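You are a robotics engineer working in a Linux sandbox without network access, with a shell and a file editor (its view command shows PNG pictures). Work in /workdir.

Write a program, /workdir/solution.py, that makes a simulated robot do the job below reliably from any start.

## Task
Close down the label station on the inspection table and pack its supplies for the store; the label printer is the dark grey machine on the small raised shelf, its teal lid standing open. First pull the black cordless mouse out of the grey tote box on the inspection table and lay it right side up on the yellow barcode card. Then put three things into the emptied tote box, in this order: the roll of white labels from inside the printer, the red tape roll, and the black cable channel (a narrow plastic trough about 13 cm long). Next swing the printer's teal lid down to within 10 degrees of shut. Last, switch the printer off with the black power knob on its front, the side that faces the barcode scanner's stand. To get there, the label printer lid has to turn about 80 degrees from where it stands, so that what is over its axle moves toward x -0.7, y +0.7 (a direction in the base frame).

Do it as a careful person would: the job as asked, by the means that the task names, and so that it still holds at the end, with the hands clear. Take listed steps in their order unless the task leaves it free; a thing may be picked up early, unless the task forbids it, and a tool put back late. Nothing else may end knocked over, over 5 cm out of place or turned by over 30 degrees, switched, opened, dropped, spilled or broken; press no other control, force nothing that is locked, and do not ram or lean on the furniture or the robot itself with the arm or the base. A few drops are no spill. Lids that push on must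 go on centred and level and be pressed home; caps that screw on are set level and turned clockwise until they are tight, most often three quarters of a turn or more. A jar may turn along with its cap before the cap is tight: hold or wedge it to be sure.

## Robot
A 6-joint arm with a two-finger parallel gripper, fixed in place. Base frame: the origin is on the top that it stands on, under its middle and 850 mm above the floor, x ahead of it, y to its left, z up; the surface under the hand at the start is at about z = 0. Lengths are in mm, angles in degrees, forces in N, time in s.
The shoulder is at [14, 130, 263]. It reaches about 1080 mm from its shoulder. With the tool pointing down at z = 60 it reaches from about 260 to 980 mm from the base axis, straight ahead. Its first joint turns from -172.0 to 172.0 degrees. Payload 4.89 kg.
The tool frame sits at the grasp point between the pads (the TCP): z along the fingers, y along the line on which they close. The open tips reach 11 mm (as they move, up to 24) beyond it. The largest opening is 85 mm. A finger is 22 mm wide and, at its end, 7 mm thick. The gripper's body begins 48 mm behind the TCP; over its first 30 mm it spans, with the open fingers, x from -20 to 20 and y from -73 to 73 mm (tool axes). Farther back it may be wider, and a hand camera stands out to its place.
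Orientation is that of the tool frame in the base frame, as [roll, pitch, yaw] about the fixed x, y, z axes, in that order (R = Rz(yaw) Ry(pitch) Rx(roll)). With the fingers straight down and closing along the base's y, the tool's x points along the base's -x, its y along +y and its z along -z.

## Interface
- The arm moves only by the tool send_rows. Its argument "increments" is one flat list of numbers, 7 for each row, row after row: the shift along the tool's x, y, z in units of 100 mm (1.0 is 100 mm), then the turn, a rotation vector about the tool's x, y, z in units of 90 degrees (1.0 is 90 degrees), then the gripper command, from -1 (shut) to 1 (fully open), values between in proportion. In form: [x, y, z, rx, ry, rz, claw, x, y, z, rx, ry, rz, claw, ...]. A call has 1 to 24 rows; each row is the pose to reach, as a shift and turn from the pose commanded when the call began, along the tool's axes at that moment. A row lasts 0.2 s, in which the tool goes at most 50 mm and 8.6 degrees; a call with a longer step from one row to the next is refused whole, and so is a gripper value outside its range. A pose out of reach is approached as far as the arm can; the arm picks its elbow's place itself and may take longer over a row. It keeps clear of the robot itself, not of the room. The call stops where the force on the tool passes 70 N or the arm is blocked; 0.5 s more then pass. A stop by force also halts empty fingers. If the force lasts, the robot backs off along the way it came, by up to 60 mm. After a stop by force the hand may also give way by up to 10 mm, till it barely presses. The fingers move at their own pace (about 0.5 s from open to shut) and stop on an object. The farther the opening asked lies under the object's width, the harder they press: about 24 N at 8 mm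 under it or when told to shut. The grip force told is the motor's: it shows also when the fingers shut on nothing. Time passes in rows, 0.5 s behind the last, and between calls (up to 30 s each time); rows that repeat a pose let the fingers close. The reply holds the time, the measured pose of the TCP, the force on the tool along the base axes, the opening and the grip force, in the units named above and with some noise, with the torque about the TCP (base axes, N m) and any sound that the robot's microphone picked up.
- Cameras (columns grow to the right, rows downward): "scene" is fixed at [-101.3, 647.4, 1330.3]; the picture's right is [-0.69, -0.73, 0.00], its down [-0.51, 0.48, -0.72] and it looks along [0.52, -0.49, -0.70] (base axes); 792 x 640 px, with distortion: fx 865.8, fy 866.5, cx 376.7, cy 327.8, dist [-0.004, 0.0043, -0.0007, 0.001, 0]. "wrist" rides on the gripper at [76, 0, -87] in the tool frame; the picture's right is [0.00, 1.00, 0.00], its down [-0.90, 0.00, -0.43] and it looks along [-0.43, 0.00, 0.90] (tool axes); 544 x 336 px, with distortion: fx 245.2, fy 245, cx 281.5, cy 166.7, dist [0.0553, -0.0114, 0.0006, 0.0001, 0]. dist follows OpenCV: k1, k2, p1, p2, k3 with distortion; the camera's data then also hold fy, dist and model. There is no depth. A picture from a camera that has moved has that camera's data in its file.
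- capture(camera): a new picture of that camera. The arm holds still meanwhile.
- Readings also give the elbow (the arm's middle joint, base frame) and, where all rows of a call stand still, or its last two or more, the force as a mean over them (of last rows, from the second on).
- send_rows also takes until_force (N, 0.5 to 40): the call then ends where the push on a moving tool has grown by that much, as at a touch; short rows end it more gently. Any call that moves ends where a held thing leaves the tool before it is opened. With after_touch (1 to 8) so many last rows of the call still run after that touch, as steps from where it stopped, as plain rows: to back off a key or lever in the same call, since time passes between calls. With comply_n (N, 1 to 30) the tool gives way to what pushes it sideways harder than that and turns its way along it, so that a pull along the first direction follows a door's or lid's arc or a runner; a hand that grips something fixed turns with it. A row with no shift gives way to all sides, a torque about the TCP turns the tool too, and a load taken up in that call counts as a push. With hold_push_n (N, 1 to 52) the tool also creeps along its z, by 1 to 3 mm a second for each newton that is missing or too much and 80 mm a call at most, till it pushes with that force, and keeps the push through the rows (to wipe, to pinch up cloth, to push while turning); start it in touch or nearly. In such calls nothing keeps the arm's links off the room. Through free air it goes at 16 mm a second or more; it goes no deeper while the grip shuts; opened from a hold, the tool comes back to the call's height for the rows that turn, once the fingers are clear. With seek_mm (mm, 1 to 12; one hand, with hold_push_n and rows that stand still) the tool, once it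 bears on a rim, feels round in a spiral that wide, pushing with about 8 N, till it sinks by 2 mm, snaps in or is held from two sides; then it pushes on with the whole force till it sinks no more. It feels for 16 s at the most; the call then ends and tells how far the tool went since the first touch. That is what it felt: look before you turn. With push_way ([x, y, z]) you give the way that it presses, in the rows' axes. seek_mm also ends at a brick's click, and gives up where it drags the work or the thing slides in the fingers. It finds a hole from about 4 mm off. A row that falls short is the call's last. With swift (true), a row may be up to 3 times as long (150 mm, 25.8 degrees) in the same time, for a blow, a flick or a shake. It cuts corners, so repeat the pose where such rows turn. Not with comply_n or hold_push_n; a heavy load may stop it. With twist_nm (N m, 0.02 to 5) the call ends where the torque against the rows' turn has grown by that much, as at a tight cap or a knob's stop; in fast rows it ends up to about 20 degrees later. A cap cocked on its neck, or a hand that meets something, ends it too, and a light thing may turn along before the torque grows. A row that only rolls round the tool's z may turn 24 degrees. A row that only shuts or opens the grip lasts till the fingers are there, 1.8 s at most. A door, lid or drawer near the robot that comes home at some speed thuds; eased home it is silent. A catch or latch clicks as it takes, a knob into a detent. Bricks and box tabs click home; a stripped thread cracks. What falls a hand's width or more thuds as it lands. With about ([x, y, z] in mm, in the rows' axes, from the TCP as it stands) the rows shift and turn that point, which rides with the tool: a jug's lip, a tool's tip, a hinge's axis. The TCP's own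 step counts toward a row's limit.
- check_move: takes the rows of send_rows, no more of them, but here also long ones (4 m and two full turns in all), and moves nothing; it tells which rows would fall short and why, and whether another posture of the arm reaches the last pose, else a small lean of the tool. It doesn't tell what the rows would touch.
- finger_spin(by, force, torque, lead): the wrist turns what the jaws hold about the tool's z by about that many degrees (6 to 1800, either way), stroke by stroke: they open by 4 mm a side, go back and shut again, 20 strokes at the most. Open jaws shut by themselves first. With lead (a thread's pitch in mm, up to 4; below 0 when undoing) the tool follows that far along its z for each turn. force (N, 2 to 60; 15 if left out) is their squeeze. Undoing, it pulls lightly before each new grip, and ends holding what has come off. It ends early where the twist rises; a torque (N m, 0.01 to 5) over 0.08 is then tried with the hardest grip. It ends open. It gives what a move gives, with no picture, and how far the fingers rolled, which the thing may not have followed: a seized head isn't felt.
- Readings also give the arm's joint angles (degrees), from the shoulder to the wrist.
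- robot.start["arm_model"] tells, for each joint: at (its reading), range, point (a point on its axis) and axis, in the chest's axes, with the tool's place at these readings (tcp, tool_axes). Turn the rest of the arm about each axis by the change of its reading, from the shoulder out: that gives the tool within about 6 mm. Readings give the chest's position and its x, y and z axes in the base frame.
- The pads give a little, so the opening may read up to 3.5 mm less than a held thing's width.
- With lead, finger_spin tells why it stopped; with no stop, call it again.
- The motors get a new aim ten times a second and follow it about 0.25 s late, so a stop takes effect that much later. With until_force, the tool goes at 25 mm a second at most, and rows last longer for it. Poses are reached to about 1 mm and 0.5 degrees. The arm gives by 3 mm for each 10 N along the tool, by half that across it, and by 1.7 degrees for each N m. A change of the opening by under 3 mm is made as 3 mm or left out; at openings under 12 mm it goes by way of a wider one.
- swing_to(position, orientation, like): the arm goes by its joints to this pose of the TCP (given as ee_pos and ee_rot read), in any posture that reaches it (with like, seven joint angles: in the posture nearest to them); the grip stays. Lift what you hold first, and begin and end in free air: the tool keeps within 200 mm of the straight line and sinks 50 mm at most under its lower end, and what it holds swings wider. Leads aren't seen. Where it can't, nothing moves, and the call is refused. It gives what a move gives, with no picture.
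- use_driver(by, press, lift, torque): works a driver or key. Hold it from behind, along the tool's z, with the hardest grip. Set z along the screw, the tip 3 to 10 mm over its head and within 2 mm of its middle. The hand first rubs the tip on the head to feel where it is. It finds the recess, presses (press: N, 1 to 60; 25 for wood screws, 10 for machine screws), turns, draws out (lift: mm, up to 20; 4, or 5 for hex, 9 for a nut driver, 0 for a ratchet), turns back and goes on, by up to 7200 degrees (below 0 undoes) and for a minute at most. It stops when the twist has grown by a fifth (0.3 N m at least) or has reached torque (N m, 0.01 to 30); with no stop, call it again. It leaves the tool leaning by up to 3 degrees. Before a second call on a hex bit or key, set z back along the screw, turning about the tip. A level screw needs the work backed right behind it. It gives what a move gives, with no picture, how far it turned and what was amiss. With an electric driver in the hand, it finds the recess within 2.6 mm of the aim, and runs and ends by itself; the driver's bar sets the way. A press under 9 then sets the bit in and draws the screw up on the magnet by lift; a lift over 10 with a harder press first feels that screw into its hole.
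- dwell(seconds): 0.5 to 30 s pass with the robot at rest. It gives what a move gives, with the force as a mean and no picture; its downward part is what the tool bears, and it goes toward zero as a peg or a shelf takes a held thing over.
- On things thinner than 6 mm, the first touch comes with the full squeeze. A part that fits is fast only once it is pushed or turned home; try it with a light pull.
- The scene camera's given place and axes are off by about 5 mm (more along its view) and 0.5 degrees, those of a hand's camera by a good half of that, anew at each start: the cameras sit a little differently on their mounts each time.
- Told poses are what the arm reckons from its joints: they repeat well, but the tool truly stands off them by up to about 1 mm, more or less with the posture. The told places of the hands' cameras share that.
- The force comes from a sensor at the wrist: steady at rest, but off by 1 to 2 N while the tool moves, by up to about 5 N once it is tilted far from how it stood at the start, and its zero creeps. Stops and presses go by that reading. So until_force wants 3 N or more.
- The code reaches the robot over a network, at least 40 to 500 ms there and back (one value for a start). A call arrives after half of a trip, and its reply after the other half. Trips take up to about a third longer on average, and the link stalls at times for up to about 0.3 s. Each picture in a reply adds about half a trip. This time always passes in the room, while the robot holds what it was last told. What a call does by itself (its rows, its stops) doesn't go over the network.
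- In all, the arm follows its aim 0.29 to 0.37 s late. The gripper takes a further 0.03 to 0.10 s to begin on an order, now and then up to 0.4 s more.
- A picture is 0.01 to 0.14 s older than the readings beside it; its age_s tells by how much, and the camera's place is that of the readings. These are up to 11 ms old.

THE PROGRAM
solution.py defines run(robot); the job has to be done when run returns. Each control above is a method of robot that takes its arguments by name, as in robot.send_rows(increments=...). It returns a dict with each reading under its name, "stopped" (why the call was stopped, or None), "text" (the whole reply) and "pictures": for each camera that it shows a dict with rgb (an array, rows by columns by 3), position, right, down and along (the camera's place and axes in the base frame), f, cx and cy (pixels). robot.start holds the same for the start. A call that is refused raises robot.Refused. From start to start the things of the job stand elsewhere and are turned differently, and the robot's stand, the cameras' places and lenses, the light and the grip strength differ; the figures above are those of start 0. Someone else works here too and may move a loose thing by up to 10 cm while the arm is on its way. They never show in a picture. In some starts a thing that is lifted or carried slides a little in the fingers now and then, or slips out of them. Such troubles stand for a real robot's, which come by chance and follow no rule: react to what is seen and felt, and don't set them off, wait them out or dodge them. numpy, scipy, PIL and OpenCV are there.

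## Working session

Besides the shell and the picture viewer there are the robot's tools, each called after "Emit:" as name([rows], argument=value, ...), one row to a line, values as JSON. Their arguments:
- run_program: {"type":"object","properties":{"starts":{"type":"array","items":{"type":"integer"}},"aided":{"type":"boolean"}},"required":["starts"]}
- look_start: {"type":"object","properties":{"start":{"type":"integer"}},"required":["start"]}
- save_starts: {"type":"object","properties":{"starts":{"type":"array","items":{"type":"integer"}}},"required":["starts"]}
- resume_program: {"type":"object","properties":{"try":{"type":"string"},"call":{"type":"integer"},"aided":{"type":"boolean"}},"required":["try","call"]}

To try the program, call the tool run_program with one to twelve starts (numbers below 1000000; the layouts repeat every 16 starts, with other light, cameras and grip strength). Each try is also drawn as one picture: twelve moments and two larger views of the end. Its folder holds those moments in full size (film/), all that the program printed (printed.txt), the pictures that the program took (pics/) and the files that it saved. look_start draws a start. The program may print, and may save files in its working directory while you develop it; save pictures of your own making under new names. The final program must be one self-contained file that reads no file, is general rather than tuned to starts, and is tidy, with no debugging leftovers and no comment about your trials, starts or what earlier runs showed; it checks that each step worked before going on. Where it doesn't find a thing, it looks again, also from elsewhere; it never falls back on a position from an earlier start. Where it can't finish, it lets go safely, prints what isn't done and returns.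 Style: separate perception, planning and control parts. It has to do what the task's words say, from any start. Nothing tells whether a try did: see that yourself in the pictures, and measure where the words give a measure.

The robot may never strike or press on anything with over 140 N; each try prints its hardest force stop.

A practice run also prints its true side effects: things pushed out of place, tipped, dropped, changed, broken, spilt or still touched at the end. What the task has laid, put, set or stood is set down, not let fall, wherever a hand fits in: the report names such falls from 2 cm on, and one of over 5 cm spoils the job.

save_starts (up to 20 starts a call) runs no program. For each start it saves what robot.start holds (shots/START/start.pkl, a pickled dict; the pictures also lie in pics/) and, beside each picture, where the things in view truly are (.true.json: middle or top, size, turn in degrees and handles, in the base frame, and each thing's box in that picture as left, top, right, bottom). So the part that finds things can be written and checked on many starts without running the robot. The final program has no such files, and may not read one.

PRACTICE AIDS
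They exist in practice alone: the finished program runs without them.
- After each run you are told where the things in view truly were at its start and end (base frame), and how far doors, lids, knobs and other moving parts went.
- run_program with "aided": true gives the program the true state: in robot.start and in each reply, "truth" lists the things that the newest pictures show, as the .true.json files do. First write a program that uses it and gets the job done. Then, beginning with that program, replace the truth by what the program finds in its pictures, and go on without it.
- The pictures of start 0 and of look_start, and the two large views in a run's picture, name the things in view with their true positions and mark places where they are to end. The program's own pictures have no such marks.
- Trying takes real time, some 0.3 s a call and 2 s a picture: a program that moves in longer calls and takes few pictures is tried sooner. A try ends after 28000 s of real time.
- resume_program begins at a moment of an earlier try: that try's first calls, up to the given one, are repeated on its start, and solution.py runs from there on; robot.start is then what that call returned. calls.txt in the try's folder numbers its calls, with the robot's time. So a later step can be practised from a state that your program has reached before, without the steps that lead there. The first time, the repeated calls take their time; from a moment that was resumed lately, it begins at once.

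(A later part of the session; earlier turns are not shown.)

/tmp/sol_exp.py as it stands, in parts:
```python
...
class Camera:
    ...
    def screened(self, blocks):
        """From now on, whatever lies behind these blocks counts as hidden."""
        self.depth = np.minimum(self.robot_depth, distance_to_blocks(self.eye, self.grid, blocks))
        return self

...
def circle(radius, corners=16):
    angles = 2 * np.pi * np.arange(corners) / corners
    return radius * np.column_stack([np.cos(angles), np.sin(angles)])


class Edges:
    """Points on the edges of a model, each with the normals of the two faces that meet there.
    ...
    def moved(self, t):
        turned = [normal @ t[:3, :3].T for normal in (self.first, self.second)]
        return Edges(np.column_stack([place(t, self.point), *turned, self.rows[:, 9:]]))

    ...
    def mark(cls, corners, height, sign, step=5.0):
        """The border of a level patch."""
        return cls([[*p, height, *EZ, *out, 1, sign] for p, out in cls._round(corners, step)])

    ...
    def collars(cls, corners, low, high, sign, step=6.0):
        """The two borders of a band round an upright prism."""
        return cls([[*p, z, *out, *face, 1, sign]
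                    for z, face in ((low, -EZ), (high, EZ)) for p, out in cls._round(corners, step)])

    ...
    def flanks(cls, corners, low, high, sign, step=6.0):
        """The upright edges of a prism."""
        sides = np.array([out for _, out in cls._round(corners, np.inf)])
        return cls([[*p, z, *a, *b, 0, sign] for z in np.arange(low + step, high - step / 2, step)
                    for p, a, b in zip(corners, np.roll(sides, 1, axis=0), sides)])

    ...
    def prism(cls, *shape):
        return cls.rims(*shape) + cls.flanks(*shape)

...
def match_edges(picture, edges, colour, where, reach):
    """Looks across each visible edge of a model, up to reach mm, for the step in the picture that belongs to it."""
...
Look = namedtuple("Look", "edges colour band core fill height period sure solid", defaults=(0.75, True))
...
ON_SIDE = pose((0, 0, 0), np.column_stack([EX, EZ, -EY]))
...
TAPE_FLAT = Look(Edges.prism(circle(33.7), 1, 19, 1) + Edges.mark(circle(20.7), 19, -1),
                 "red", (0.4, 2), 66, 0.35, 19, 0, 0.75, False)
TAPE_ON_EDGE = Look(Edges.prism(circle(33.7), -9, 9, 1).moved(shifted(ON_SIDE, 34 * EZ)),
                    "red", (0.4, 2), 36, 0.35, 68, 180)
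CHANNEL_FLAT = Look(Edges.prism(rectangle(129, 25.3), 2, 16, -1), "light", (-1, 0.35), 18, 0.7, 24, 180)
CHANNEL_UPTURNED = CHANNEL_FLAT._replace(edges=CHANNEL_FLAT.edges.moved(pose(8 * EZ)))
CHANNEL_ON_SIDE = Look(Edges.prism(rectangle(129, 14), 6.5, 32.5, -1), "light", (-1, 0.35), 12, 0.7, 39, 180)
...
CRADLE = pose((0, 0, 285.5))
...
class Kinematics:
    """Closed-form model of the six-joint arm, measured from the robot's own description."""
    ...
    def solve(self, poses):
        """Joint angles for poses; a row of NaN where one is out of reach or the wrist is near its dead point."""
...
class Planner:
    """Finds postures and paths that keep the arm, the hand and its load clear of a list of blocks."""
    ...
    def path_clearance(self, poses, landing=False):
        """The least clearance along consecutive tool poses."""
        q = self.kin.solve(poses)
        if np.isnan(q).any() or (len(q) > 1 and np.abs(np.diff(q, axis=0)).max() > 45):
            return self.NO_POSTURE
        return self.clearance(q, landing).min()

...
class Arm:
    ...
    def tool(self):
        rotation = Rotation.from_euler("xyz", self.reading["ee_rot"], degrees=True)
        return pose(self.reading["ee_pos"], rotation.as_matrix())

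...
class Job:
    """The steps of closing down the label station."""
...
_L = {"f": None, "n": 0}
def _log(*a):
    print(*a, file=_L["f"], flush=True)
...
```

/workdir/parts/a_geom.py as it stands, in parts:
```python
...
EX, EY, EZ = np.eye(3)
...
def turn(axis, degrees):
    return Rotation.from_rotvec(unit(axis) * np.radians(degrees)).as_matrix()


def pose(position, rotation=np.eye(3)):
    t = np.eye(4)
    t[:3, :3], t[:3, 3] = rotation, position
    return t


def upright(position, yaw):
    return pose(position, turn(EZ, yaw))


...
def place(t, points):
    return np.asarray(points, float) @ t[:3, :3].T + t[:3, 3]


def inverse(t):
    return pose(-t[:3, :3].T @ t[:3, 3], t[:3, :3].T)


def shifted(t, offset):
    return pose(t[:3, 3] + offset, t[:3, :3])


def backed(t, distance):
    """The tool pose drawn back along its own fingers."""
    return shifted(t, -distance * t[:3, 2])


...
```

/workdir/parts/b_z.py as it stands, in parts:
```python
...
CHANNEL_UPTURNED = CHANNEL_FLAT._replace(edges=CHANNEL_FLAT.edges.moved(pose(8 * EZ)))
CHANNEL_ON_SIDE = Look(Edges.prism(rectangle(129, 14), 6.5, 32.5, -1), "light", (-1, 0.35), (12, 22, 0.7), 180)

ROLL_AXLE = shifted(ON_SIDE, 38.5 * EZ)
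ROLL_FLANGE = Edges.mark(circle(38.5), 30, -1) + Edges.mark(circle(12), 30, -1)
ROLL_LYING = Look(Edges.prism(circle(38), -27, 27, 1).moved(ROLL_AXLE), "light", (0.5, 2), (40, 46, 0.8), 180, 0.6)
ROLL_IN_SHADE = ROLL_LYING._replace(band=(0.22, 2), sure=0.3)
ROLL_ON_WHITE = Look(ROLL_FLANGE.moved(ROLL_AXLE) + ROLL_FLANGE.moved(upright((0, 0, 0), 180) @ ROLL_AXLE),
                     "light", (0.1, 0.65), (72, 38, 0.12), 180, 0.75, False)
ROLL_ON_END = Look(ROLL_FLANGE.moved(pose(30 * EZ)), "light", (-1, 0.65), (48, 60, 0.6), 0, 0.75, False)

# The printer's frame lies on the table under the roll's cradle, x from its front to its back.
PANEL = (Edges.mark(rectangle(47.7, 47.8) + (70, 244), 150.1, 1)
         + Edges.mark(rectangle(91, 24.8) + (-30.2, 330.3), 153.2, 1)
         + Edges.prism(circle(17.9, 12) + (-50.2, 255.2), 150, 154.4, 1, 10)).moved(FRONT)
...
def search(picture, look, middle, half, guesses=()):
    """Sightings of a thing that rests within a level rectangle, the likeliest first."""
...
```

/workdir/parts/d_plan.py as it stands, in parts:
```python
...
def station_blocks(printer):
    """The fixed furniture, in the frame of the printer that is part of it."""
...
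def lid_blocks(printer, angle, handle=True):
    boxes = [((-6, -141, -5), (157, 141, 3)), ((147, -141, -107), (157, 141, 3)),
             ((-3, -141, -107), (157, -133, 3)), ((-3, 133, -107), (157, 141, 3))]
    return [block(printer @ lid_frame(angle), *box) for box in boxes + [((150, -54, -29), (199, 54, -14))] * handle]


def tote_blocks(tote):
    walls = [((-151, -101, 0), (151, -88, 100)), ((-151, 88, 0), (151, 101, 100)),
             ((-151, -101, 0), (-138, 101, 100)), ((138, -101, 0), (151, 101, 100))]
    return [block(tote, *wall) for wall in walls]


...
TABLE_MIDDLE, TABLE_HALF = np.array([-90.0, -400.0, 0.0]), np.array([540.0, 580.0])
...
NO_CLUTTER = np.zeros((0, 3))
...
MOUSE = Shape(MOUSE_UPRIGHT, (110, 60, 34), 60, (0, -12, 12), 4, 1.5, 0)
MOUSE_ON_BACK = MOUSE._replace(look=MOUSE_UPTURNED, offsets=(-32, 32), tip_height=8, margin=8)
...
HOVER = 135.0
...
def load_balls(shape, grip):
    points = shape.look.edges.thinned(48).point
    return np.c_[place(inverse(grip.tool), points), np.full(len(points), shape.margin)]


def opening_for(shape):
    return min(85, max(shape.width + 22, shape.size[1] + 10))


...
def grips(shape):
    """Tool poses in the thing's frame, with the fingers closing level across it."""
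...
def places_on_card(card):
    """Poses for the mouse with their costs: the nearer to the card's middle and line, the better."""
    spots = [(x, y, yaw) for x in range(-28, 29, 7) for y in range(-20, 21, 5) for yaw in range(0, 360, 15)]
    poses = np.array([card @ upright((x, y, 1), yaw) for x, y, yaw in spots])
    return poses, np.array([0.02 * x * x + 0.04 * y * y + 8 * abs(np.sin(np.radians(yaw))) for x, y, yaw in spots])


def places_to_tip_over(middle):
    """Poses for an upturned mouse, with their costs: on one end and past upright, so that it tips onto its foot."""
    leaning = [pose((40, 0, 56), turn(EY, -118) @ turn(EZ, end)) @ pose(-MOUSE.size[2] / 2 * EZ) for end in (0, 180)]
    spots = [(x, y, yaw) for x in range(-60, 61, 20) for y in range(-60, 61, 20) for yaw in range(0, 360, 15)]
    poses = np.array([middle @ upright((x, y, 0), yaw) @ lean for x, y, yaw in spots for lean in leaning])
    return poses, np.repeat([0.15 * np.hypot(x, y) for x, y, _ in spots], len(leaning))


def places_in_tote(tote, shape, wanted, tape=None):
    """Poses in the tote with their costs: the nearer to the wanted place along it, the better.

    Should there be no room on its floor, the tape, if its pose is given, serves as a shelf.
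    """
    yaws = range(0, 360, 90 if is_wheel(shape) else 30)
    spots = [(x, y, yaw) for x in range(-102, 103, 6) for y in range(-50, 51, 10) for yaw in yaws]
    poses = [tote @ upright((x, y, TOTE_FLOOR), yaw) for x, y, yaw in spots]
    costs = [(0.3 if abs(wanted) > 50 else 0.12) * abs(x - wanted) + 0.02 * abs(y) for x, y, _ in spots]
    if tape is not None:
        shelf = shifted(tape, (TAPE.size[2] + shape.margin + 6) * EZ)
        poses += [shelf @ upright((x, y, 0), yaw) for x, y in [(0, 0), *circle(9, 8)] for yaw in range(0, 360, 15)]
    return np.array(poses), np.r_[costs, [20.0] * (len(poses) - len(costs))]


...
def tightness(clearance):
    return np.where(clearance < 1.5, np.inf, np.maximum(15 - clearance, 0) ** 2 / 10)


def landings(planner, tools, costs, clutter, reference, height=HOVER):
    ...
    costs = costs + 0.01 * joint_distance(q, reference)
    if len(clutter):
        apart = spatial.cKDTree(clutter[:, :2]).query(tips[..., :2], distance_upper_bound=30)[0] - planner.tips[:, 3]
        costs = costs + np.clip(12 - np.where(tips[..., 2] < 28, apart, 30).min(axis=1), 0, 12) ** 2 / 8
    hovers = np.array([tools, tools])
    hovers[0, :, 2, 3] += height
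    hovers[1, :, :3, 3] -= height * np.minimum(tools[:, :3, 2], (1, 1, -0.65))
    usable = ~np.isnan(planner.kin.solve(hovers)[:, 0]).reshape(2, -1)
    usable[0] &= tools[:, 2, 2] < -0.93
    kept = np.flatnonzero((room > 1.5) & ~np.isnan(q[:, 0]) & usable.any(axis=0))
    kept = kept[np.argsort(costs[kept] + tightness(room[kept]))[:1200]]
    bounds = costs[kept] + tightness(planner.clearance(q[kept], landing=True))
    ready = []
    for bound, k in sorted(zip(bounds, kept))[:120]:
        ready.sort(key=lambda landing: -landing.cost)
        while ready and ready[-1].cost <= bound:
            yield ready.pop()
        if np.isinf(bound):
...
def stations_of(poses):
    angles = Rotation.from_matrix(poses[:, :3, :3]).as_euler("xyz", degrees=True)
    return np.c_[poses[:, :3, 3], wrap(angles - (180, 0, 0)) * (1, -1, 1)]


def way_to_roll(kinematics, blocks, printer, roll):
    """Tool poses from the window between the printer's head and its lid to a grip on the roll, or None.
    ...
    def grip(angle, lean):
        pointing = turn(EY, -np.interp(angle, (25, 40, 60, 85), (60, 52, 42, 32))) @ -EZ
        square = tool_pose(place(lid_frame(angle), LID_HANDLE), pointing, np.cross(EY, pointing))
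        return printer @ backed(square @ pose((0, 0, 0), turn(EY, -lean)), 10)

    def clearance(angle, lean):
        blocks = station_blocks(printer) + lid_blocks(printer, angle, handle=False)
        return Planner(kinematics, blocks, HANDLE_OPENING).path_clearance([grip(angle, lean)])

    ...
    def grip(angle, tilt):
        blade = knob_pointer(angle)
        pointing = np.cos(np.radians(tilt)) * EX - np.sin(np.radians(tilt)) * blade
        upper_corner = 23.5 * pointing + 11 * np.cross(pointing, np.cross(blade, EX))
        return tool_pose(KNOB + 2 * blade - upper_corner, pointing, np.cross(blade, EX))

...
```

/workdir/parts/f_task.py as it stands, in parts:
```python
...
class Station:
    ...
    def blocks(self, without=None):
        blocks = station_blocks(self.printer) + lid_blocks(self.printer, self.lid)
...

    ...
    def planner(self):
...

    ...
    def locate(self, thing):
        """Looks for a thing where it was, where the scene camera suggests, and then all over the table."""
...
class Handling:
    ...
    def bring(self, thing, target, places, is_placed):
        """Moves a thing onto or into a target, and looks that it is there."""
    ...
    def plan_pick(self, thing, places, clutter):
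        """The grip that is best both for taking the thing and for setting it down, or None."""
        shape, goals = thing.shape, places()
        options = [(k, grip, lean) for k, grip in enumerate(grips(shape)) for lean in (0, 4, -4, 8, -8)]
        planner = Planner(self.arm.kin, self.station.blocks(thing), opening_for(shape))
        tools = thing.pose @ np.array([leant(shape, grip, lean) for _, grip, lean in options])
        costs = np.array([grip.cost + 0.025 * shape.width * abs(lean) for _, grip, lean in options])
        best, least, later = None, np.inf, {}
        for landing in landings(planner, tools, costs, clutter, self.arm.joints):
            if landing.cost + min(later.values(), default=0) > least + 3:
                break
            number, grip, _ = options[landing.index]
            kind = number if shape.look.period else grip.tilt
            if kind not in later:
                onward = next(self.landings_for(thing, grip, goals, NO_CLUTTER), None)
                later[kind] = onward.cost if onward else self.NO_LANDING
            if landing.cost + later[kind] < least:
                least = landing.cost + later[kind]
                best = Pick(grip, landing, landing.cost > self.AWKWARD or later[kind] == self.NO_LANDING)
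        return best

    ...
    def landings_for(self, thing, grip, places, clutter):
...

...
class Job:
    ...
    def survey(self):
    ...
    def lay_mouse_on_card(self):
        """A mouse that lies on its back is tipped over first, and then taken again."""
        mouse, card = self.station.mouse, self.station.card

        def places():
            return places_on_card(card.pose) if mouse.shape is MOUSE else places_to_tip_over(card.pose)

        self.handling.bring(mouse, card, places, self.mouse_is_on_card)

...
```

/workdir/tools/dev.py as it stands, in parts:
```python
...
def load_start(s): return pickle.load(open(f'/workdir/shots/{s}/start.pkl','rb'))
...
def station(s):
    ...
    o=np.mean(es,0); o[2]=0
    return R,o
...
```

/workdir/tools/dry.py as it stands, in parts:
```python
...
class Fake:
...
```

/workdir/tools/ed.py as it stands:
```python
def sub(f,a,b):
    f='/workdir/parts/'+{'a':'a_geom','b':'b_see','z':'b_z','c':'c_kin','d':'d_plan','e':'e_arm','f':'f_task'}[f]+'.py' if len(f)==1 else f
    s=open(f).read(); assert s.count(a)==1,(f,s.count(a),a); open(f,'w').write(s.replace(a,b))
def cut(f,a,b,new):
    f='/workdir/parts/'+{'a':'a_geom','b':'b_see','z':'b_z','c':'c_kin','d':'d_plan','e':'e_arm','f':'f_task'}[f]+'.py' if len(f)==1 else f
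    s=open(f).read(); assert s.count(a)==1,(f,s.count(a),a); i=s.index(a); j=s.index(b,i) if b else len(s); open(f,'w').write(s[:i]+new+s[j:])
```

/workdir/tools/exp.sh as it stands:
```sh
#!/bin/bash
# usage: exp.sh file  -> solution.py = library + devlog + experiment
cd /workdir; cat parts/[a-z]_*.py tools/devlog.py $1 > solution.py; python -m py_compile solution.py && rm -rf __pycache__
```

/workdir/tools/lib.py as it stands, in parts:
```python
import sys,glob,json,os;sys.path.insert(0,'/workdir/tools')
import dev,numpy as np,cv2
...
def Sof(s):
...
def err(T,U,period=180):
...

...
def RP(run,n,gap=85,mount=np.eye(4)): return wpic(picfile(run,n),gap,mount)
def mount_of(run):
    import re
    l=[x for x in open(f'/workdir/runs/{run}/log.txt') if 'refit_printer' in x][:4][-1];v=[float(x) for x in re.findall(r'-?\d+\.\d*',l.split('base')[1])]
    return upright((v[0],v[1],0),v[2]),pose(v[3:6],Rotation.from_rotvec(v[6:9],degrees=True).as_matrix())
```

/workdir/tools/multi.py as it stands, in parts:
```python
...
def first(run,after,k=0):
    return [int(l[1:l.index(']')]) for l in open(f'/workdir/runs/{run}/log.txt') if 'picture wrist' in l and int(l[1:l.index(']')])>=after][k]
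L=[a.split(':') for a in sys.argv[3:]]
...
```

```bash
cd /workdir; cat > /tmp/e.py <<'EOF'
import sys;sys.path.insert(0,'/workdir/tools')
from ed import *
cut('z','ROLL_AXLE = ','# The printer\'s frame lies','''ROLL_AXLE = shifted(ON_SIDE, 38.5 * EZ)
ROLL_COLLARS = Edges.collars(circle(38.4, 24), -27.5, 27.5, 1).moved(ROLL_AXLE)
ROLL_FLANGE = Edges.mark(circle(38.5), 30, -1).moved(ROLL_AXLE)
ROLL_LYING = Look(Edges.prism(circle(38), -27, 27, 1).moved(ROLL_AXLE), "light", (0.5, 2), (40, 46, 0.8), 180, 0.6)
ROLL_IN_SHADE = ROLL_LYING._replace(band=(0.22, 2), sure=0.3)
ROLL_ON_WHITE = Look(ROLL_COLLARS + ROLL_FLANGE + ROLL_FLANGE.moved(upright((0, 0, 0), 180)),
                     "light", (0.7, 2), (36, 60, 0.85), 180, 0.9, False)
ROLL_ON_END = Look(Edges.mark(circle(38.5), 60, -1) + Edges.mark(circle(12), 60, -1),
                   "light", (-1, 0.65), (48, 60, 0.6), 0, 0.75, False)

''')
EOF
python /tmp/e.py; cat > /tmp/roll3.py <<'EOF'
import sys,re,time;sys.path.insert(0,'/workdir/tools')
from lib import *
D=[]
for d in sorted(glob.glob('/workdir/runs/02[012]_*')):
    run=os.path.basename(d);S,m=mount_of(run)
    for k,l in enumerate(x for x in open(d+'/log.txt') if 'search roll' in x):
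        n=int(l[1:l.index(']')])
        if k or run[-1]=='0': D.append((run,n,k,S,RP(run,n,82,m),l.split('search roll')[1].split()[:1]))
PAPER=ROLL_COLLARS+Edges.flanks(circle(38.4,24),-27.5,27.5,1).moved(ROLL_AXLE)
def rest(tilt): return pose((0,0,40*np.cos(np.radians(tilt))+30*np.sin(np.radians(tilt))-1.5),turn(EX,tilt))@pose(-38.5*EZ)
def find(p,S):
    out=[]
    for tilt in (15,30,45,60):
        look=Look(PAPER.moved(rest(tilt)),'light',(0.22,2),(24,50,0.6),360,0.3)
        for s in search(p,look,S@CRADLE,(60,102))[:3]:
            m=match_edges(p,look.edges,'light',s.pose,4)
            if s.share>.6 and place(inverse(S),s.pose[:3,3])[0]<64: out.append((round(s.quality*min(1,len(m.point)/45),2),len(m.point),tilt,err(s.pose,S,360)))
    return sorted(out)[::-1]
for run,n,k,S,p,old in D:
    t=time.time();o=find(p,S);print(run,k,old,o[:3],round(time.time()-t,1))
EOF
python /tmp/roll3.py
```

```text
020_start50 0 ['(-0.4,-0.6,285.5|180,t0)0.43/1.0'] [(0.35, 56, 30, '(-6.5,-7.3,-90.0)'), (0.34, 52, 15, '(-1.9,-9.0,174.1)'), (0.27, 52, 15, '(58.2,49.7,-82.3)')] 1.8
020_start58 1 ['(31.1,83.1,285.5|74,t0)0.25/0.9'] [(0.36, 16, 60, '(-13.1,-14.5,61.1)'), (0.31, 43, 45, '(-12.9,-9.8,-5.0)'), (0.26, 32, 30, '(-27.1,-49.0,-121.3)')] 1.5
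020_start59 1 ['(-35.5,-2.1,285.5|110,t0)0.35/1.0'] [(0.48, 52, 30, '(-28.5,4.4,-87.3)'), (0.48, 52, 15, '(-36.0,3.9,-82.1)'), (0.4, 52, 15, '(-47.6,-9.2,105.2)')] 2.0
020_start59 2 ['(-35.5,-1.9,285.5|3,t0)0.64/1.0'] [(0.49, 52, 45, '(-16.3,3.9,-90.3)'), (0.49, 52, 15, '(-36.1,4.3,-82.9)'), (0.45, 52, 30, '(-28.4,4.7,-87.4)')] 2.0
020_start60 0 ['(-1.0,-0.1,285.5|0,t0)0.42/1.0'] [(0.45, 52, 15, '(-13.8,-6.3,-90.5)'), (0.34, 52, 15, '(-2.2,-8.6,174.0)'), (0.23, 48, 15, '(-36.9,3.2,94.3)')] 1.8
021_start100 0 ['(-0.5,-0.3,285.5|0,t0)0.46/1.0'] [(0.38, 52, 15, '(-2.3,-9.3,172.8)'), (0.33, 52, 15, '(-1.9,7.8,5.6)'), (0.28, 52, 15, '(60.1,50.3,-85.1)')] 1.6
021_start100 1 ['(-0.5,-5.2,285.5|-0,t0)0.53/1.0'] [(0.24, 52, 15, '(59.7,48.8,-81.7)'), (0.24, 16, 45, '(56.0,49.8,123.8)'), (0.22, 48, 15, '(-37.5,-4.2,87.2)')] 1.6
021_start101 1 ['(-35.6,-3.5,285.5|-1,t0)0.72/1.0'] [(0.48, 52, 15, '(-34.1,3.2,-88.0)'), (0.47, 46, 15, '(-50.6,-7.0,88.9)'), (0.4, 52, 30, '(-27.7,2.8,-92.1)')] 1.8
021_start101 2 ['(74.1,56.4,285.5|90,t0)0.32/1.0'] [(0.3, 52, 15, '(57.1,51.0,-88.4)'), (0.24, 16, 45, '(22.4,-75.3,80.5)'), (0.22, 52, 30, '(62.9,-43.0,-135.9)')] 1.4
021_start103 1 ['(-28.1,-0.4,285.5|4,t0)0.70/1.0'] [(0.41, 44, 30, '(-43.8,5.1,84.7)'), (0.39, 48, 15, '(-41.2,-6.3,93.8)'), (0.36, 16, 60, '(-10.1,5.9,74.6)')] 1.7
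021_start104 1 ['(-30.9,2.0,285.5|180,t0)0.55/1.0'] [(0.43, 43, 30, '(-58.1,9.9,83.8)'), (0.37, 52, 30, '(-29.9,-0.7,-105.9)'), (0.36, 16, 60, '(-2.4,10.2,79.1)')] 1.8
021_start109 1 ['(-22.0,-4.0,285.5|2,t0)0.69/1.0'] [(0.31, 52, 30, '(-23.4,8.3,7.2)'), (0.31, 52, 15, '(-25.0,3.2,6.1)'), (0.3, 52, 15, '(56.4,50.7,-87.9)')] 1.6
021_start110 0 ['(0.0,-1.0,285.5|-180,t0)0.47/1.0'] [(0.32, 52, 15, '(59.1,47.7,-82.1)'), (0.32, 52, 15, '(-1.9,7.2,4.7)'), (0.28, 52, 15, '(51.5,-85.3,-102.8)')] 1.6
021_start113 1 ['(-33.2,2.0,285.5|0,t0)0.72/1.0'] [(0.53, 49, 30, '(-26.0,-3.4,-89.4)'), (0.38, 49, 15, '(-44.1,-3.3,100.5)'), (0.36, 16, 60, '(-36.8,-2.0,112.8)')] 1.9
021_start114 1 ['(-33.8,3.0,285.5|1,t0)0.72/1.0'] [(0.56, 52, 15, '(-37.4,-4.7,175.7)'), (0.36, 16, 60, '(-36.3,6.1,97.3)'), (0.28, 40, 15, '(-40.1,29.5,-69.2)')] 1.9
022_start115 1 ['(70.3,53.9,285.5|87,t0)0.29/1.0'] [(0.37, 52, 15, '(58.9,47.8,-88.1)'), (0.3, 50, 15, '(55.0,2.0,-87.4)'), (0.14, 30, 45, '(-41.2,72.4,107.5)')] 1.3
022_start116 1 ['(74.3,57.0,285.5|90,t0)0.32/1.0'] [(0.36, 16, 60, '(-12.0,66.0,110.0)'), (0.26, 52, 15, '(55.8,51.3,-85.4)'), (0.25, 52, 15, '(52.4,-84.2,-103.5)')] 1.4
022_start119 1 ['(72.8,56.6,285.5|91,t0)0.33/1.0'] [(0.26, 52, 15, '(63.5,-92.4,-121.7)'), (0.25, 52, 15, '(55.6,50.9,-86.2)'), (0.25, 52, 15, '(54.7,2.8,-85.5)')] 1.4
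```

```bash
cd /workdir; cat > /tmp/t.py <<'EOF'
import sys,re,time;sys.path.insert(0,'/workdir/tools')
from lib import *
for n in (58,0,3,5,7,12):
    S=Sof(n%16);kin=Kinematics(dev.load_start(n%16));B=station_blocks(S)+lid_blocks(S,85);o=[]
    for c,tilt,yaw in (((0,0,324),0,0),((-35,-3,324),0,3),((-13,-6,338),-45,-4),((-13,6,338),45,4),((-13,-4,332),-25,0),((-13,4,332),25,0)):
        R=S@pose(c,turn(EZ,yaw)@turn(EX,tilt))@pose(-38.5*EZ);w=way_to_roll(kin,B,S,R)
        if w is None: o.append('None');continue
        c=Planner(kin,B,82).path_clearance(w);o.append(f'{c:.0f} {stations_of(inverse(S)@np.array(w[-1:]))[0].round().astype(int).tolist()}')
    print(n,' | '.join(o))
EOF
python /tmp/t.py
```

```text
58 8 [-16, -2, 352, 2, 29, 2] | 8 [-46, -5, 354, 2, 20, 3] | None | None | None | 3 [-25, -7, 360, 24, 20, -9]
0 8 [-16, -2, 352, 2, 29, 2] | 8 [-46, -5, 354, 2, 20, 3] | None | None | None | 3 [-25, -7, 360, 24, 20, -9]
3 7 [-16, -2, 352, 2, 29, 2] | 8 [-46, -5, 354, 2, 20, 3] | None | None | None | 3 [-25, -7, 360, 24, 20, -9]
5 7 [-16, -1, 352, 2, 29, 2] | 9 [-46, -5, 354, 2, 19, 3] | None | None | None | 3 [-25, -7, 360, 24, 20, -9]
7 3 [-17, -3, 351, 3, 31, 3] | 5 [-48, -5, 353, 3, 24, 2] | None | None | None | 3 [-25, -7, 360, 24, 20, -9]
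12 9 [-15, -1, 352, 1, 27, 1] | 10 [-45, -4, 355, 1, 18, 2] | None | None | 2 [-25, 1, 361, -15, 20, 17] | 3 [-25, -7, 360, 24, 20, -9]
```

```bash
cd /workdir; cat > /tmp/t.py <<'EOF'
import sys,re,time;sys.path.insert(0,'/workdir/tools')
from lib import *
def wr(run,a,b): return [int(l[1:l.index(']')]) for l in open(f'/workdir/runs/{run}/log.txt') if 'picture wrist' in l and a<=int(l[1:l.index(']')])<=b]
for run,a,b,looks in (('021_start105',73,112,[ROLL_ON_END]),('021_start108',136,156,[CHANNEL_FLAT,CHANNEL_UPTURNED,CHANNEL_ON_SIDE]),('021_start110',142,168,[CHANNEL_FLAT,CHANNEL_UPTURNED,CHANNEL_ON_SIDE]),('021_start103',140,160,[TAPE_FLAT,TAPE_ON_EDGE])):
    S,m=mount_of(run)
    for n in wr(run,a,b):
        p=RP(run,n,60,m).screened(station_blocks(S)+tote_blocks(S@pose((-260,-285,0))));t=time.time();o=''
        for look in looks:
            r=search(p,look,S@pose(TABLE_MIDDLE),TABLE_HALF);o+=' || '+' '.join(f'{err(s.pose,S)}{s.quality:.2f}/{s.share:.1f}' for s in r[:1])
        print(run[-3:],n,o,round(time.time()-t))
EOF
python /tmp/t.py
```

```text
105 77  || (-414.1,-126.7,-2.0)1.00/1.0 0
105 80  || (20.0,-386.0,-0.5)0.31/0.5 0
105 82  || (192.2,-466.3,11.7)0.40/1.0 0
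105 85  || (15.6,-373.3,-8.1)0.44/0.8 0
105 87  || (146.5,-36.1,51.8)0.25/0.6 0
105 89  || (270.1,-649.5,24.4)0.57/0.6 0
105 92  || (-413.9,-736.0,-5.7)0.59/0.8 0
105 94  || (-482.0,-673.5,3.4)0.67/0.6 0
105 97  || (-416.4,-125.7,0.3)0.94/1.0 0
105 99  || (-419.0,-128.2,0.8)0.85/0.5 0
105 102  || (-367.8,-221.0,39.5)0.42/0.7 0
105 105  || (389.1,98.6,41.2)0.75/0.5 0
105 107  || (105.8,-802.2,-0.5)0.50/1.0 0
105 110  || (-555.8,-74.2,2.0)1.00/0.4 0
105 112  || (-416.1,-127.0,1.5)0.89/1.0 0
108 139  || (-23.5,-153.3,11.6)1.00/1.0 || (-21.5,-156.2,11.6)1.00/1.0 || (-20.7,-160.3,11.6)0.88/1.0 1
108 147  || (-20.7,-261.6,11.6)0.92/1.0 || (-22.3,-261.8,11.6)0.93/1.0 || (15.3,-415.4,-60.5)0.57/0.7 1
108 150  || (49.9,-23.4,10.1)0.84/0.5 || (-22.7,-262.0,11.6)0.89/1.0 || (-24.0,-258.1,1.7)0.39/1.0 1
108 152  || (50.0,-23.2,10.1)0.79/0.4 || (-22.9,-261.8,11.6)0.89/1.0 || (-23.9,-258.1,1.1)0.41/1.0 1
108 154  || (-20.5,-261.5,11.7)0.96/1.0 || (-22.2,-261.7,11.8)0.95/1.0 || (-22.2,-260.7,4.4)0.45/1.0 1
108 156  || (50.2,-23.2,10.0)0.81/0.5 || (-23.0,-262.0,11.6)0.86/1.0 || (-24.4,-258.1,1.8)0.39/1.0 1
110 145  || (-118.1,-261.6,82.5)0.68/0.5 || (-116.9,-262.3,82.2)0.79/0.5 || (183.1,-132.7,62.7)0.92/0.7 1
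110 148  || (181.5,-124.3,63.1)0.37/1.0 || (-115.7,-255.4,82.6)0.85/0.5 || (182.9,-132.8,63.0)0.91/1.0 1
110 150  || (71.0,-386.6,82.7)0.45/0.8 || (67.8,-387.6,82.7)0.43/0.8 || (-56.5,-680.3,38.7)0.56/0.9 1
110 152  || (74.4,-357.4,-87.3)0.63/0.6 || (77.7,-313.6,-58.3)0.59/0.6 || (183.2,-132.4,63.1)1.00/0.5 1
110 154  || (21.1,-31.2,7.9)0.91/0.4 || (182.4,-133.0,66.6)0.47/0.8 || (183.2,-132.9,62.9)1.00/0.9 0
110 156  || (109.5,-384.5,-73.3)0.34/0.9 || (182.3,-628.5,81.1)0.49/0.7 || (195.6,-492.3,39.1)0.46/1.0 1
110 158  || (-51.5,-683.9,41.1)0.38/1.0 || (-47.5,-690.8,33.9)0.31/1.0 || (-46.1,-686.5,36.9)0.68/1.0 1
110 160  || (-112.1,-623.0,-17.5)0.66/0.6 || (-114.2,-622.7,-17.2)0.63/0.6 || (-134.8,-619.8,-26.3)0.70/1.0 2
110 162  || (-577.8,-866.6,88.4)0.58/1.0 || (-570.4,-859.7,86.2)0.55/1.0 || (-561.5,-852.8,88.3)0.64/1.0 3
110 164  || (-562.4,-855.1,88.3)0.62/1.0 || (-556.3,-847.0,87.4)0.61/1.0 || (-552.0,-843.4,88.7)0.65/1.0 4
110 166  || (82.5,-639.6,63.3)0.35/0.8 || (-48.0,-630.5,-79.1)0.51/0.8 || (-122.9,-750.9,42.1)0.68/1.0 1
103 141  || (-124.6,-262.8,-29.5)0.23/0.6 || (-132.5,-262.8,89.5)0.92/1.0 0
103 144  || (-124.6,-258.6,-15.7)0.20/0.6 || (-132.4,-261.7,-89.3)0.92/1.0 0
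103 146  || (-109.6,-250.8,-11.7)0.59/0.2 || (-117.6,-251.7,-30.4)0.78/0.4 0
103 155  || (-99.0,-263.6,34.9)0.46/0.2 || (-133.0,-260.7,-89.8)0.89/1.0 0
103 157  || (-110.6,-242.9,-56.1)0.15/0.6 || (-133.9,-261.9,87.9)1.00/1.0 0
```

```bash
cd /workdir; cat > /tmp/e.py <<'EOF'
import sys;sys.path.insert(0,'/workdir/tools')
from ed import *
sub('z','(12, 22, 0.7), 180)','(12, 22, 0.7), 180, 0.8)')
sub('z','(48, 60, 0.6), 0, 0.75, False)','(48, 60, 0.6), 0, 0.8, False)')
EOF
python /tmp/e.py; cat > /tmp/t.py <<'EOF'
import sys,time;sys.path.insert(0,'/workdir/tools')
from dry import *
rng=np.random.default_rng(int(sys.argv[1]))
for n in map(int,sys.argv[1:]):
    F=Fake(n);job=F.job=Job(F);st=job.station;st.printer=F.S;H=job.handling
    for t in (st.tote,st.card,st.tape,st.channel): t.pose=F.at[t.name]
    st.mouse.shape=MOUSE_ON_BACK;o=[]
    for where in (F.at['mouse'],F.S@upright((rng.uniform(-60,60),rng.uniform(-480,-280),0),rng.uniform(0,180))):
        st.mouse.pose=where;t0=time.time();pl=lambda:places_to_tip_over(st.card.pose);r=H.plan_pick(st.mouse,pl,NO_CLUTTER)
        l=r and next(H.landings_for(st.mouse,r.grip,pl(),NO_CLUTTER),None)
        o.append(f"tilt {r.grip.tilt} x{r.grip.tool[0,3]:.0f} c{r.landing.cost:.0f} {r.awkward} -> "+(f"c{l.cost:.0f} tilt {np.degrees(np.arccos(-l.tool[2,2])):.0f} cam{'up' if l.tool[2,0]>0 else 'dn'} z{l.tool[2,3]:.0f}" if l else 'None')+f' {time.time()-t0:.0f}s' if r else 'None')
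    print(n,' | '.join(o),flush=True)
EOF
python /tmp/t.py 0 1 2 3 4 5 6 7 & python /tmp/t.py 8 9 10 11 12 13 14 15; wait
```

```text
8 tilt 10 x30 c11 True -> None 5s | tilt 0 x32 c10 True -> None 3s
0 tilt 10 x30 c12 True -> None 5s | tilt 0 x32 c10 True -> None 4s
9 tilt 10 x30 c11 True -> None 6s | tilt -20 x-35 c18 True -> None 4s
1 tilt 10 x30 c11 True -> None 6s | tilt 0 x-32 c11 True -> None 4s
10 tilt 10 x30 c11 True -> None 5s | tilt 0 x32 c10 True -> None 10s
2 tilt 10 x30 c11 True -> None 6s | tilt 0 x32 c10 True -> None 11s
3 tilt 10 x30 c11 True -> None 4s | tilt 0 x-32 c10 True -> None 3s
11 tilt 10 x-30 c12 True -> None 5s | tilt 0 x32 c10 True -> None 10s
4 tilt 10 x30 c11 True -> None 4s | tilt 0 x-32 c10 True -> None 8s
12 tilt 10 x30 c11 True -> None 5s | tilt 0 x-32 c10 True -> None 7s
13 tilt 10 x30 c12 True -> None 3s | tilt 0 x32 c10 True -> None 7s
5 tilt 10 x30 c12 True -> None 5s | tilt -32 x-37 c29 True -> c5 tilt 86 camup z83 8s
6 tilt 10 x30 c11 True -> None 4s | tilt 0 x32 c10 True -> None 3s
14 tilt 10 x30 c11 True -> None 3s | tilt 0 x-32 c10 True -> None 6s
7 tilt 10 x30 c11 True -> None 5s | tilt 10 x-34 c11 True -> None 4s
15 tilt 10 x30 c12 True -> None 5s | tilt 0 x32 c11 True -> None 5s
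```

```bash
cd /workdir; cat > /tmp/t2.py <<'EOF'
import sys,time;sys.path.insert(0,'/workdir/tools')
from dry import *
n=int(sys.argv[1]);F=Fake(n);job=F.job=Job(F);st=job.station;st.printer=F.S;H=job.handling;kin=st.arm.kin
for t in (st.tote,st.card,st.tape,st.channel): t.pose=F.at[t.name]
st.mouse.shape=sh=MOUSE_ON_BACK;P,C=places_to_tip_over(st.card.pose);print(kin.limits.tolist())
for g in grips(sh)[:22]:
    if abs(g.tilt)<20: continue
    pl=Planner(kin,st.blocks(st.mouse),72,load_balls(sh,g));T=P@g.tool;good=T[:,2,3]>60;q=kin.solve(T[good]);c=pl.clearance(q,True);l=next(H.landings_for(st.mouse,g,(P,C),NO_CLUTTER),None)
    pk=Planner(kin,st.blocks(),82);W=np.array([F.S@upright((0,-370,0),y) for y in range(0,360,30)]);cp=pk.clearance(kin.solve(W@g.tool),True)
    print(g.tilt,round(g.tool[0,3]),'tilt',round(np.degrees(np.arccos(-T[good][0,2,2]))),'reach',(~np.isnan(q[:,0])).mean().round(2),'best',c.max().round(),(c>10).sum(),l and round(l.cost),'pick',np.maximum(cp,-99).round().astype(int).tolist())
EOF
python /tmp/t2.py 0;python /tmp/t2.py 7
```

```text
[[-166.0, 166.0], [-91.0, 108.0], [14.0, 160.0], [-62.0, 269.0], [18.0, 157.0], [-171.0, 171.0]]
20 -29 tilt 138 reach 0.59 best -186.0 0 None pick [-1, -3, -6, -6, -2, 11, 24, 24, 12, -3, -6, -6]
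20 35 tilt 98 reach 0.15 best -55.0 0 None pick [24, 24, 13, 1, -6, -6, -11, -6, -6, -6, 1, 13]
-20 -35 tilt 98 reach 0.55 best -19.0 0 None pick [-18, -6, -6, -6, 1, 13, 24, 24, 13, 1, -6, -16]
-20 29 tilt 138 reach 0.5 best -186.0 0 None pick [5, 24, 12, -3, -6, -6, -1, -3, -6, -6, -2, 11]
32 -27 tilt 150 reach 0.57 best -221.0 0 None pick [-1, -3, -6, -6, -1, 12, 22, 22, 12, -2, -6, -6]
32 37 tilt 86 reach 0.04 best -34.0 0 None pick [22, 22, 15, -1, -6, -19, -19, -8, -6, -6, 4, 14]
-32 -37 tilt 86 reach 0.55 best 10.0 502 5 pick [-18, -8, -6, -6, 4, 14, -99, 22, 15, -1, -6, -8]
-32 27 tilt 150 reach 0.5 best -221.0 0 None pick [-7, 20, 12, -2, -6, -6, -99, -3, -6, -6, -1, 6]
45 -25 tilt 163 reach 0.54 best -247.0 0 None pick [-2, -3, -7, -10, 0, 4, -29, 13, 11, -2, -7, -7]
45 39 tilt 73 reach 0.53 best -7.0 0 None pick [17, 17, -22, -45, -34, -30, -35, -20, -7, -7, 6, 16]
-45 -39 tilt 73 reach 0.74 best 32.0 571 3 pick [-35, -20, -7, -7, -3, -3, -99, -3, -22, -45, -34, -30]
-45 25 tilt 163 reach 0.48 best -247.0 0 None pick [-29, -3, -3, -3, -7, -7, -99, -3, -7, -10, -3, -3]
58 -23 tilt 176 reach 0.5 best -258.0 0 None pick [-2, -4, -20, -38, -26, -49, -99, -50, -1, -3, -8, -8]
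58 41 tilt 60 reach 0.84 best 23.0 633 3 pick [-1, -1, -39, -55, -54, -53, -44, -17, -8, -8, -1, -1]
-58 -41 tilt 60 reach 0.93 best 56.0 776 3 pick [-44, -33, -33, -33, -33, -33, -99, -99, -39, -55, -54, -53]
-58 23 tilt 176 reach 0.45 best -258.0 0 None pick [-46, -50, -33, -33, -33, -33, -99, -99, -33, -38, -33, -49]
[[-166.0, 166.0], [-91.0, 108.0], [14.0, 160.0], [-62.0, 269.0], [18.0, 157.0], [-171.0, 171.0]]
20 -29 tilt 138 reach 0.61 best -186.0 0 None pick [24, 24, 24, 16, 6, 2, 12, 10, 2, 6, 20, 24]
20 35 tilt 98 reach 0.16 best -55.0 0 None pick [11, 8, -1, 4, 7, -5, -11, 6, 9, 20, 3, -1]
-20 -35 tilt 98 reach 0.56 best -19.0 0 None pick [-18, 6, 9, 20, 3, -1, 11, 8, -1, 4, 7, -16]
-20 29 tilt 138 reach 0.52 best -186.0 0 None pick [5, 10, 2, 6, 20, 24, 24, 24, 24, 16, 6, 2]
32 -27 tilt 150 reach 0.58 best -221.0 0 None pick [22, 22, 22, 16, 6, 4, 14, 11, 4, 6, 19, 22]
32 37 tilt 86 reach 0.03 best -34.0 0 None pick [10, 6, -1, -1, -1, -19, -19, -8, 10, 22, 3, -1]
-32 -37 tilt 86 reach 0.55 best 10.0 598 5 pick [-18, -8, 10, 22, 3, -1, 10, -99, -1, -1, -1, -8]
-32 27 tilt 150 reach 0.51 best -221.0 0 None pick [-7, 11, 4, 6, 19, 22, 22, 22, 22, 16, 6, 4]
45 -25 tilt 163 reach 0.54 best -247.0 0 None pick [17, 17, 10, -10, 5, 5, -20, 11, 5, 6, 17, 17]
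45 39 tilt 73 reach 0.49 best -7.0 0 None pick [9, 5, -22, -45, -34, -30, -35, -20, 11, 17, 2, -1]
-45 -39 tilt 73 reach 0.72 best 32.0 678 3 pick [-35, -20, -3, -3, -3, -3, -99, -99, -22, -45, -34, -30]
-45 25 tilt 163 reach 0.48 best -247.0 0 None pick [-20, -3, -3, -3, -3, -3, -3, -99, -3, -10, -3, -3]
58 -23 tilt 176 reach 0.5 best -258.0 0 None pick [-1, -1, -20, -38, -26, -44, -43, -45, -1, -1, -1, -1]
58 41 tilt 60 reach 0.81 best 23.0 830 3 pick [-1, -1, -38, -55, -54, -48, -42, -16, -1, -1, -1, -3]
-58 -41 tilt 60 reach 0.92 best 56.0 973 3 pick [-42, -33, -33, -33, -33, -33, -99, -99, -38, -55, -54, -48]
-58 23 tilt 176 reach 0.45 best -258.0 0 None pick [-43, -45, -33, -33, -33, -33, -99, -99, -33, -38, -33, -44]
```

```bash
cd /workdir; cat > /tmp/e.py <<'EOF'
import sys;sys.path.insert(0,'/workdir/tools')
from ed import *
cut('d','def places_to_tip_over','def places_in_tote','''def places_to_turn_over(planner, middle):
    """Poses for an upturned mouse, with their costs: on one end and past upright, so that it tips onto its foot.

    That takes a slanting grip. For any other grip there are level poses, in which the slanting one has room.
    """
    spots = [(x, y, yaw) for x in range(-60, 61, 20) for y in range(-60, 61, 20) for yaw in range(0, 360, 15)]
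    level = np.array([middle @ upright((x, y, 0), yaw) for x, y, yaw in spots])
    costs = np.array([0.15 * np.hypot(x, y) for x, y, _ in spots])
    leaning = [level @ pose((40, 0, 56), turn(EY, -118) @ turn(EZ, end)) @ pose((0, 0, -17)) for end in (0, 180)]
    slanting = next(grip for grip in grips(MOUSE_ON_BACK) if grip.tilt == -45)
    room = planner.clearance(planner.kin.solve(level @ slanting.tool), landing=True)
    return np.concatenate([*leaning, level]), np.r_[costs, costs, costs + 30 + 4 * tightness(room - 5)]


''')
sub('f','''        mouse, card = self.station.mouse, self.station.card

        def places():
            return places_on_card(card.pose) if mouse.shape is MOUSE else places_to_tip_over(card.pose)
''','''        station, mouse, card = self.station, self.station.mouse, self.station.card

        def places():
            if mouse.shape is MOUSE:
                return places_on_card(card.pose)
            return places_to_turn_over(Planner(self.arm.kin, station.blocks(mouse), opening_for(MOUSE)), card.pose)
''')
EOF
python /tmp/e.py; cat > /tmp/t.py <<'EOF'
import sys,time;sys.path.insert(0,'/workdir/tools')
from dry import *
rng=np.random.default_rng(int(sys.argv[1]))
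for n in map(int,sys.argv[1:]):
    F=Fake(n);job=F.job=Job(F);st=job.station;st.printer=F.S;H=job.handling
    for t in (st.tote,st.card,st.tape,st.channel): t.pose=F.at[t.name]
    st.mouse.shape=MOUSE_ON_BACK;o=[]
    for where in (F.at['mouse'],F.S@upright((rng.uniform(-10,60),rng.uniform(-480,-280),0),rng.uniform(0,180))):
      for k in range(3):
        st.mouse.pose=where;t0=time.time();pl=lambda:places_to_turn_over(Planner(F.kin,st.blocks(st.mouse),82),st.card.pose);r=H.plan_pick(st.mouse,pl,NO_CLUTTER)
        l=r and next(H.landings_for(st.mouse,r.grip,pl(),NO_CLUTTER),None)
        o.append(f"t{r.grip.tilt} c{r.landing.cost:.0f}{'A'*int(r.awkward)}>"+(f"c{l.cost:.0f} t{np.degrees(np.arccos(-l.tool[2,2])):.0f}" if l else 'None')+f' {time.time()-t0:.0f}s' if r else 'None')
        if not l: break
        where=l.tool@inverse(r.grip.tool)
        if where[2,2]<.9: o.append('TIP ||');break
    print(n,' '.join(o),flush=True)
EOF
python /tmp/t.py 0 1 2 3 4 5 6 7 & python /tmp/t.py 8 9 10 11 12 13 14 15; wait
```

```text
0 t10 c12A>None 8s t0 c10A>None 6s
8 t10 c11A>None 8s t0 c10A>None 10s
1 t10 c11A>None 8s t10 c11A>None 5s
9 t10 c11A>None 8s t-20 c33A>None 4s
2 t10 c11A>None 8s t0 c10A>None 16s
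10 t10 c11A>None 8s t0 c10A>None 15s
3 t10 c11A>None 8s t0 c10A>None 8s
11 t10 c12A>None 7s t0 c10A>None 15s
4 t10 c11A>None 8s t0 c10A>None 18s
12 t10 c11A>None 8s t0 c10A>None 15s
5 t10 c12A>None 8s t0 c10A>None 15s
13 t10 c12A>None 8s t0 c10A>None 18s
6 t10 c11A>None 7s t0 c10A>None 7s
14 t10 c11A>None 7s t0 c9A>None 13s
7 t10 c11A>None 7s t0 c10A>None 7s
15 t10 c12A>None 8s t0 c11A>None 10s
```

```bash
cd /workdir; python - <<'EOF'
import sys;sys.path.insert(0,'/workdir/tools')
from ed import *
sub('d','''    usable[0] &= tools[:, 2, 2] < -0.93
''','''    usable &= tools[:, 2, 2] < [[-0.93], [0]]
''')
EOF
python /tmp/t.py 0 1 2 3 4 5 6 7 & python /tmp/t.py 8 9 10 11 12 13 14 15; wait
```

```text
0 t10 c12A>None 7s t0 c10A>None 5s
8 t10 c11A>None 6s t0 c10A>None 7s
9 t10 c11A>None 6s t-20 c33A>None 3s
1 t10 c11A>None 6s t10 c11A>None 4s
10 t10 c11A>None 7s t0 c10A>None 14s
2 t10 c11A>None 7s t0 c10A>None 15s
11 t10 c12A>None 5s t0 c10A>None 10s
3 t10 c11A>None 7s t0 c10A>None 7s
12 t10 c11A>None 7s t0 c10A>None 13s
4 t10 c11A>None 7s t0 c10A>None 15s
5 t10 c12A>None 7s t0 c10A>None 13s
13 t10 c12A>None 7s t0 c10A>None 16s
6 t10 c11A>None 6s t0 c10A>None 5s
14 t10 c11A>None 7s t0 c9A>None 13s
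7 t10 c11A>None 7s t0 c10A>None 7s
15 t10 c12A>None 7s t0 c11A>None 10s
```

```bash
cd /workdir; cat > /tmp/t2.py <<'EOF'
import sys,time;sys.path.insert(0,'/workdir/tools')
from dry import *
n=int(sys.argv[1]);F=Fake(n);job=F.job=Job(F);st=job.station;st.printer=F.S;H=job.handling;kin=st.arm.kin
for t in (st.tote,st.card,st.tape,st.channel): t.pose=F.at[t.name]
st.mouse.shape=sh=MOUSE_ON_BACK;P,C=places_to_turn_over(Planner(kin,st.blocks(),82),st.card.pose);print(np.sort(C[2352:])[:200:20].round())
for g in grips(sh)[:22:2]:
    pl=Planner(kin,st.blocks(st.mouse),72,load_balls(sh,g));T=P@g.tool;l=next(H.landings_for(st.mouse,g,(P,C),NO_CLUTTER),None)
    print(g.tilt,round(g.tool[0,3]),(T[:,2,2]<0).reshape(3,-1).sum(1),T[[0,1176,2352],2,3].round(),l and (round(l.cost),l.index))
EOF
python /tmp/t2.py 0
```

```text
[inf inf inf inf inf inf inf inf inf inf]
0 -32 [   0    0 1176] [23. 80. 26.] None
10 -30 [   0    0 1176] [24. 78. 28.] None
-10 -34 [   0    0 1176] [21. 81. 28.] None
20 -29 [   0    0 1176] [25. 76. 29.] None
-20 -35 [   0    0 1176] [19. 82. 29.] None
32 -27 [1176    0 1176] [27. 74. 29.] None
-32 -37 [   0 1176 1176] [17. 83. 29.] (5, 1766)
45 -25 [1176    0 1176] [29. 73. 29.] None
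-45 -39 [   0 1176 1176] [16. 85. 29.] (3, 1763)
58 -23 [1176    0 1176] [31. 72. 27.] None
-58 -41 [   0 1176 1176] [16. 87. 27.] (3, 1763)
```

```bash
cd /workdir; python - <<'EOF'
import sys;sys.path.insert(0,'/workdir/tools')
from ed import *
sub('d','if grip.tilt == -45)','if grip.tilt == -32)')
sub('f','landing.cost + min(later.values(), default=0) > least + 3','landing.cost + min([12, *later.values()]) > least + 3')
EOF
python /tmp/t.py 0 1 2 3 4 5 6 7 & python /tmp/t.py 8 9 10 11 12 13 14 15; wait
```

```text
8 t10 c11>c36 t10 10s t-32 c35A>c8 t86 18s TIP || t-32 c21>c8 t86 14s TIP ||
9 t-10 c13>c37 t10 11s t-32 c15>c5 t86 8s TIP || t20 c34A>c32 t20 7s t-32 c15>c5 t86 7s TIP ||
0 t10 c12>c32 t10 13s t-32 c16>c5 t86 26s TIP || t0 c10>c32 t0 10s t0 c10>c32 t0 14s t0 c10>c32 t0 13s
1 t10 c11>c32 t10 12s t-32 c16>c5 t86 19s TIP || t-32 c34A>c5 t86 18s TIP ||
10 t10 c11>c32 t10 12s t-32 c15>c5 t86 27s TIP || t-32 c20>c5 t86 25s TIP ||
2 t-10 c13>c33 t10 12s t-32 c16>c5 t86 8s TIP || t10 c12>c32 t10 16s t-32 c16>c5 t86 9s TIP ||
11 t10 c12>c39 t10 8s t-32 c22>c6 t86 9s TIP || t-32 c15>c6 t86 18s TIP ||
12 t10 c11>c32 t10 12s t-32 c15>c5 t86 25s TIP || t-32 c15>c5 t86 23s TIP ||
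3 t10 c11>c32 t10 12s t-32 c15>c5 t86 27s TIP || t0 c10>c32 t0 23s t-32 c15>c5 t86 29s TIP ||
13 t10 c12>c32 t10 14s t-32 c15>c5 t86 27s TIP || t-32 c16>c5 t86 28s TIP ||
4 t10 c11>c32 t10 13s t-32 c15>c5 t86 29s TIP || t-32 c15>c5 t86 27s TIP ||
14 t10 c11>c31 t10 13s t-32 c15>c5 t86 29s TIP || t-32 c15>c5 t86 23s TIP ||
5 t10 c12>c33 t10 13s t-32 c22A>c5 t86 22s TIP || t-32 c16>c5 t86 19s TIP ||
6 t10 c11>c35 t10 11s t-32 c15>c8 t86 19s TIP || t-32 c27A>c8 t86 16s TIP ||
15 t10 c12>c32 t10 13s t-32 c16>c5 t86 25s TIP || t-32 c16>c5 t86 24s TIP ||
7 t10 c11>c32 t10 13s t-32 c16>c5 t86 26s TIP || t0 c10>c32 t0 23s t-32 c16>c5 t86 26s TIP ||
```

```bash
cd /workdir; python - <<'EOF'
import sys;sys.path.insert(0,'/workdir/tools')
from ed import *
sub('d','''    room = planner.clearance(planner.kin.solve(level @ slanting.tool), landing=True)
''','''    room = np.min([planner.clearance(planner.kin.solve(level @ backed(slanting.tool, distance)), landing=True)
                   for distance in (0, HOVER / 2, HOVER)], axis=0)
''')
EOF
python /tmp/t.py 0; cat > /tmp/x.py <<'EOF'


def _run(robot):
    job = Job(robot); st = job.station; H = job.handling; arm = st.arm; mouse = st.mouse
    job.survey()
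    # turn the mouse onto its back on purpose, by treating it as upturned
    fake = MOUSE._replace(offsets=(-32, 32), tip_height=6, margin=8)
    mouse.usual_shapes = mouse.all_shapes = [fake, MOUSE_ON_BACK]; mouse.shape = fake
    places = lambda: places_to_turn_over(Planner(arm.kin, st.blocks(mouse), 82), st.card.pose)
    def flipped():
        st.locate(mouse); return mouse.shape is MOUSE_ON_BACK
    H.bring(mouse, st.card, places, flipped)
    _log(f"[{_L['n']}] FLIPPED"); print("flipped")
    mouse.usual_shapes = mouse.all_shapes = [MOUSE, MOUSE_ON_BACK]
    job.lay_mouse_on_card(); print("laid")
EOF
tools/exp.sh /tmp/x.py
```

```text
0 t10 c12>c32 t10 14s t-32 c16>c5 t86 27s TIP || t0 c10>c33 t0 12s t-32 c15>c5 t86 28s TIP ||
```

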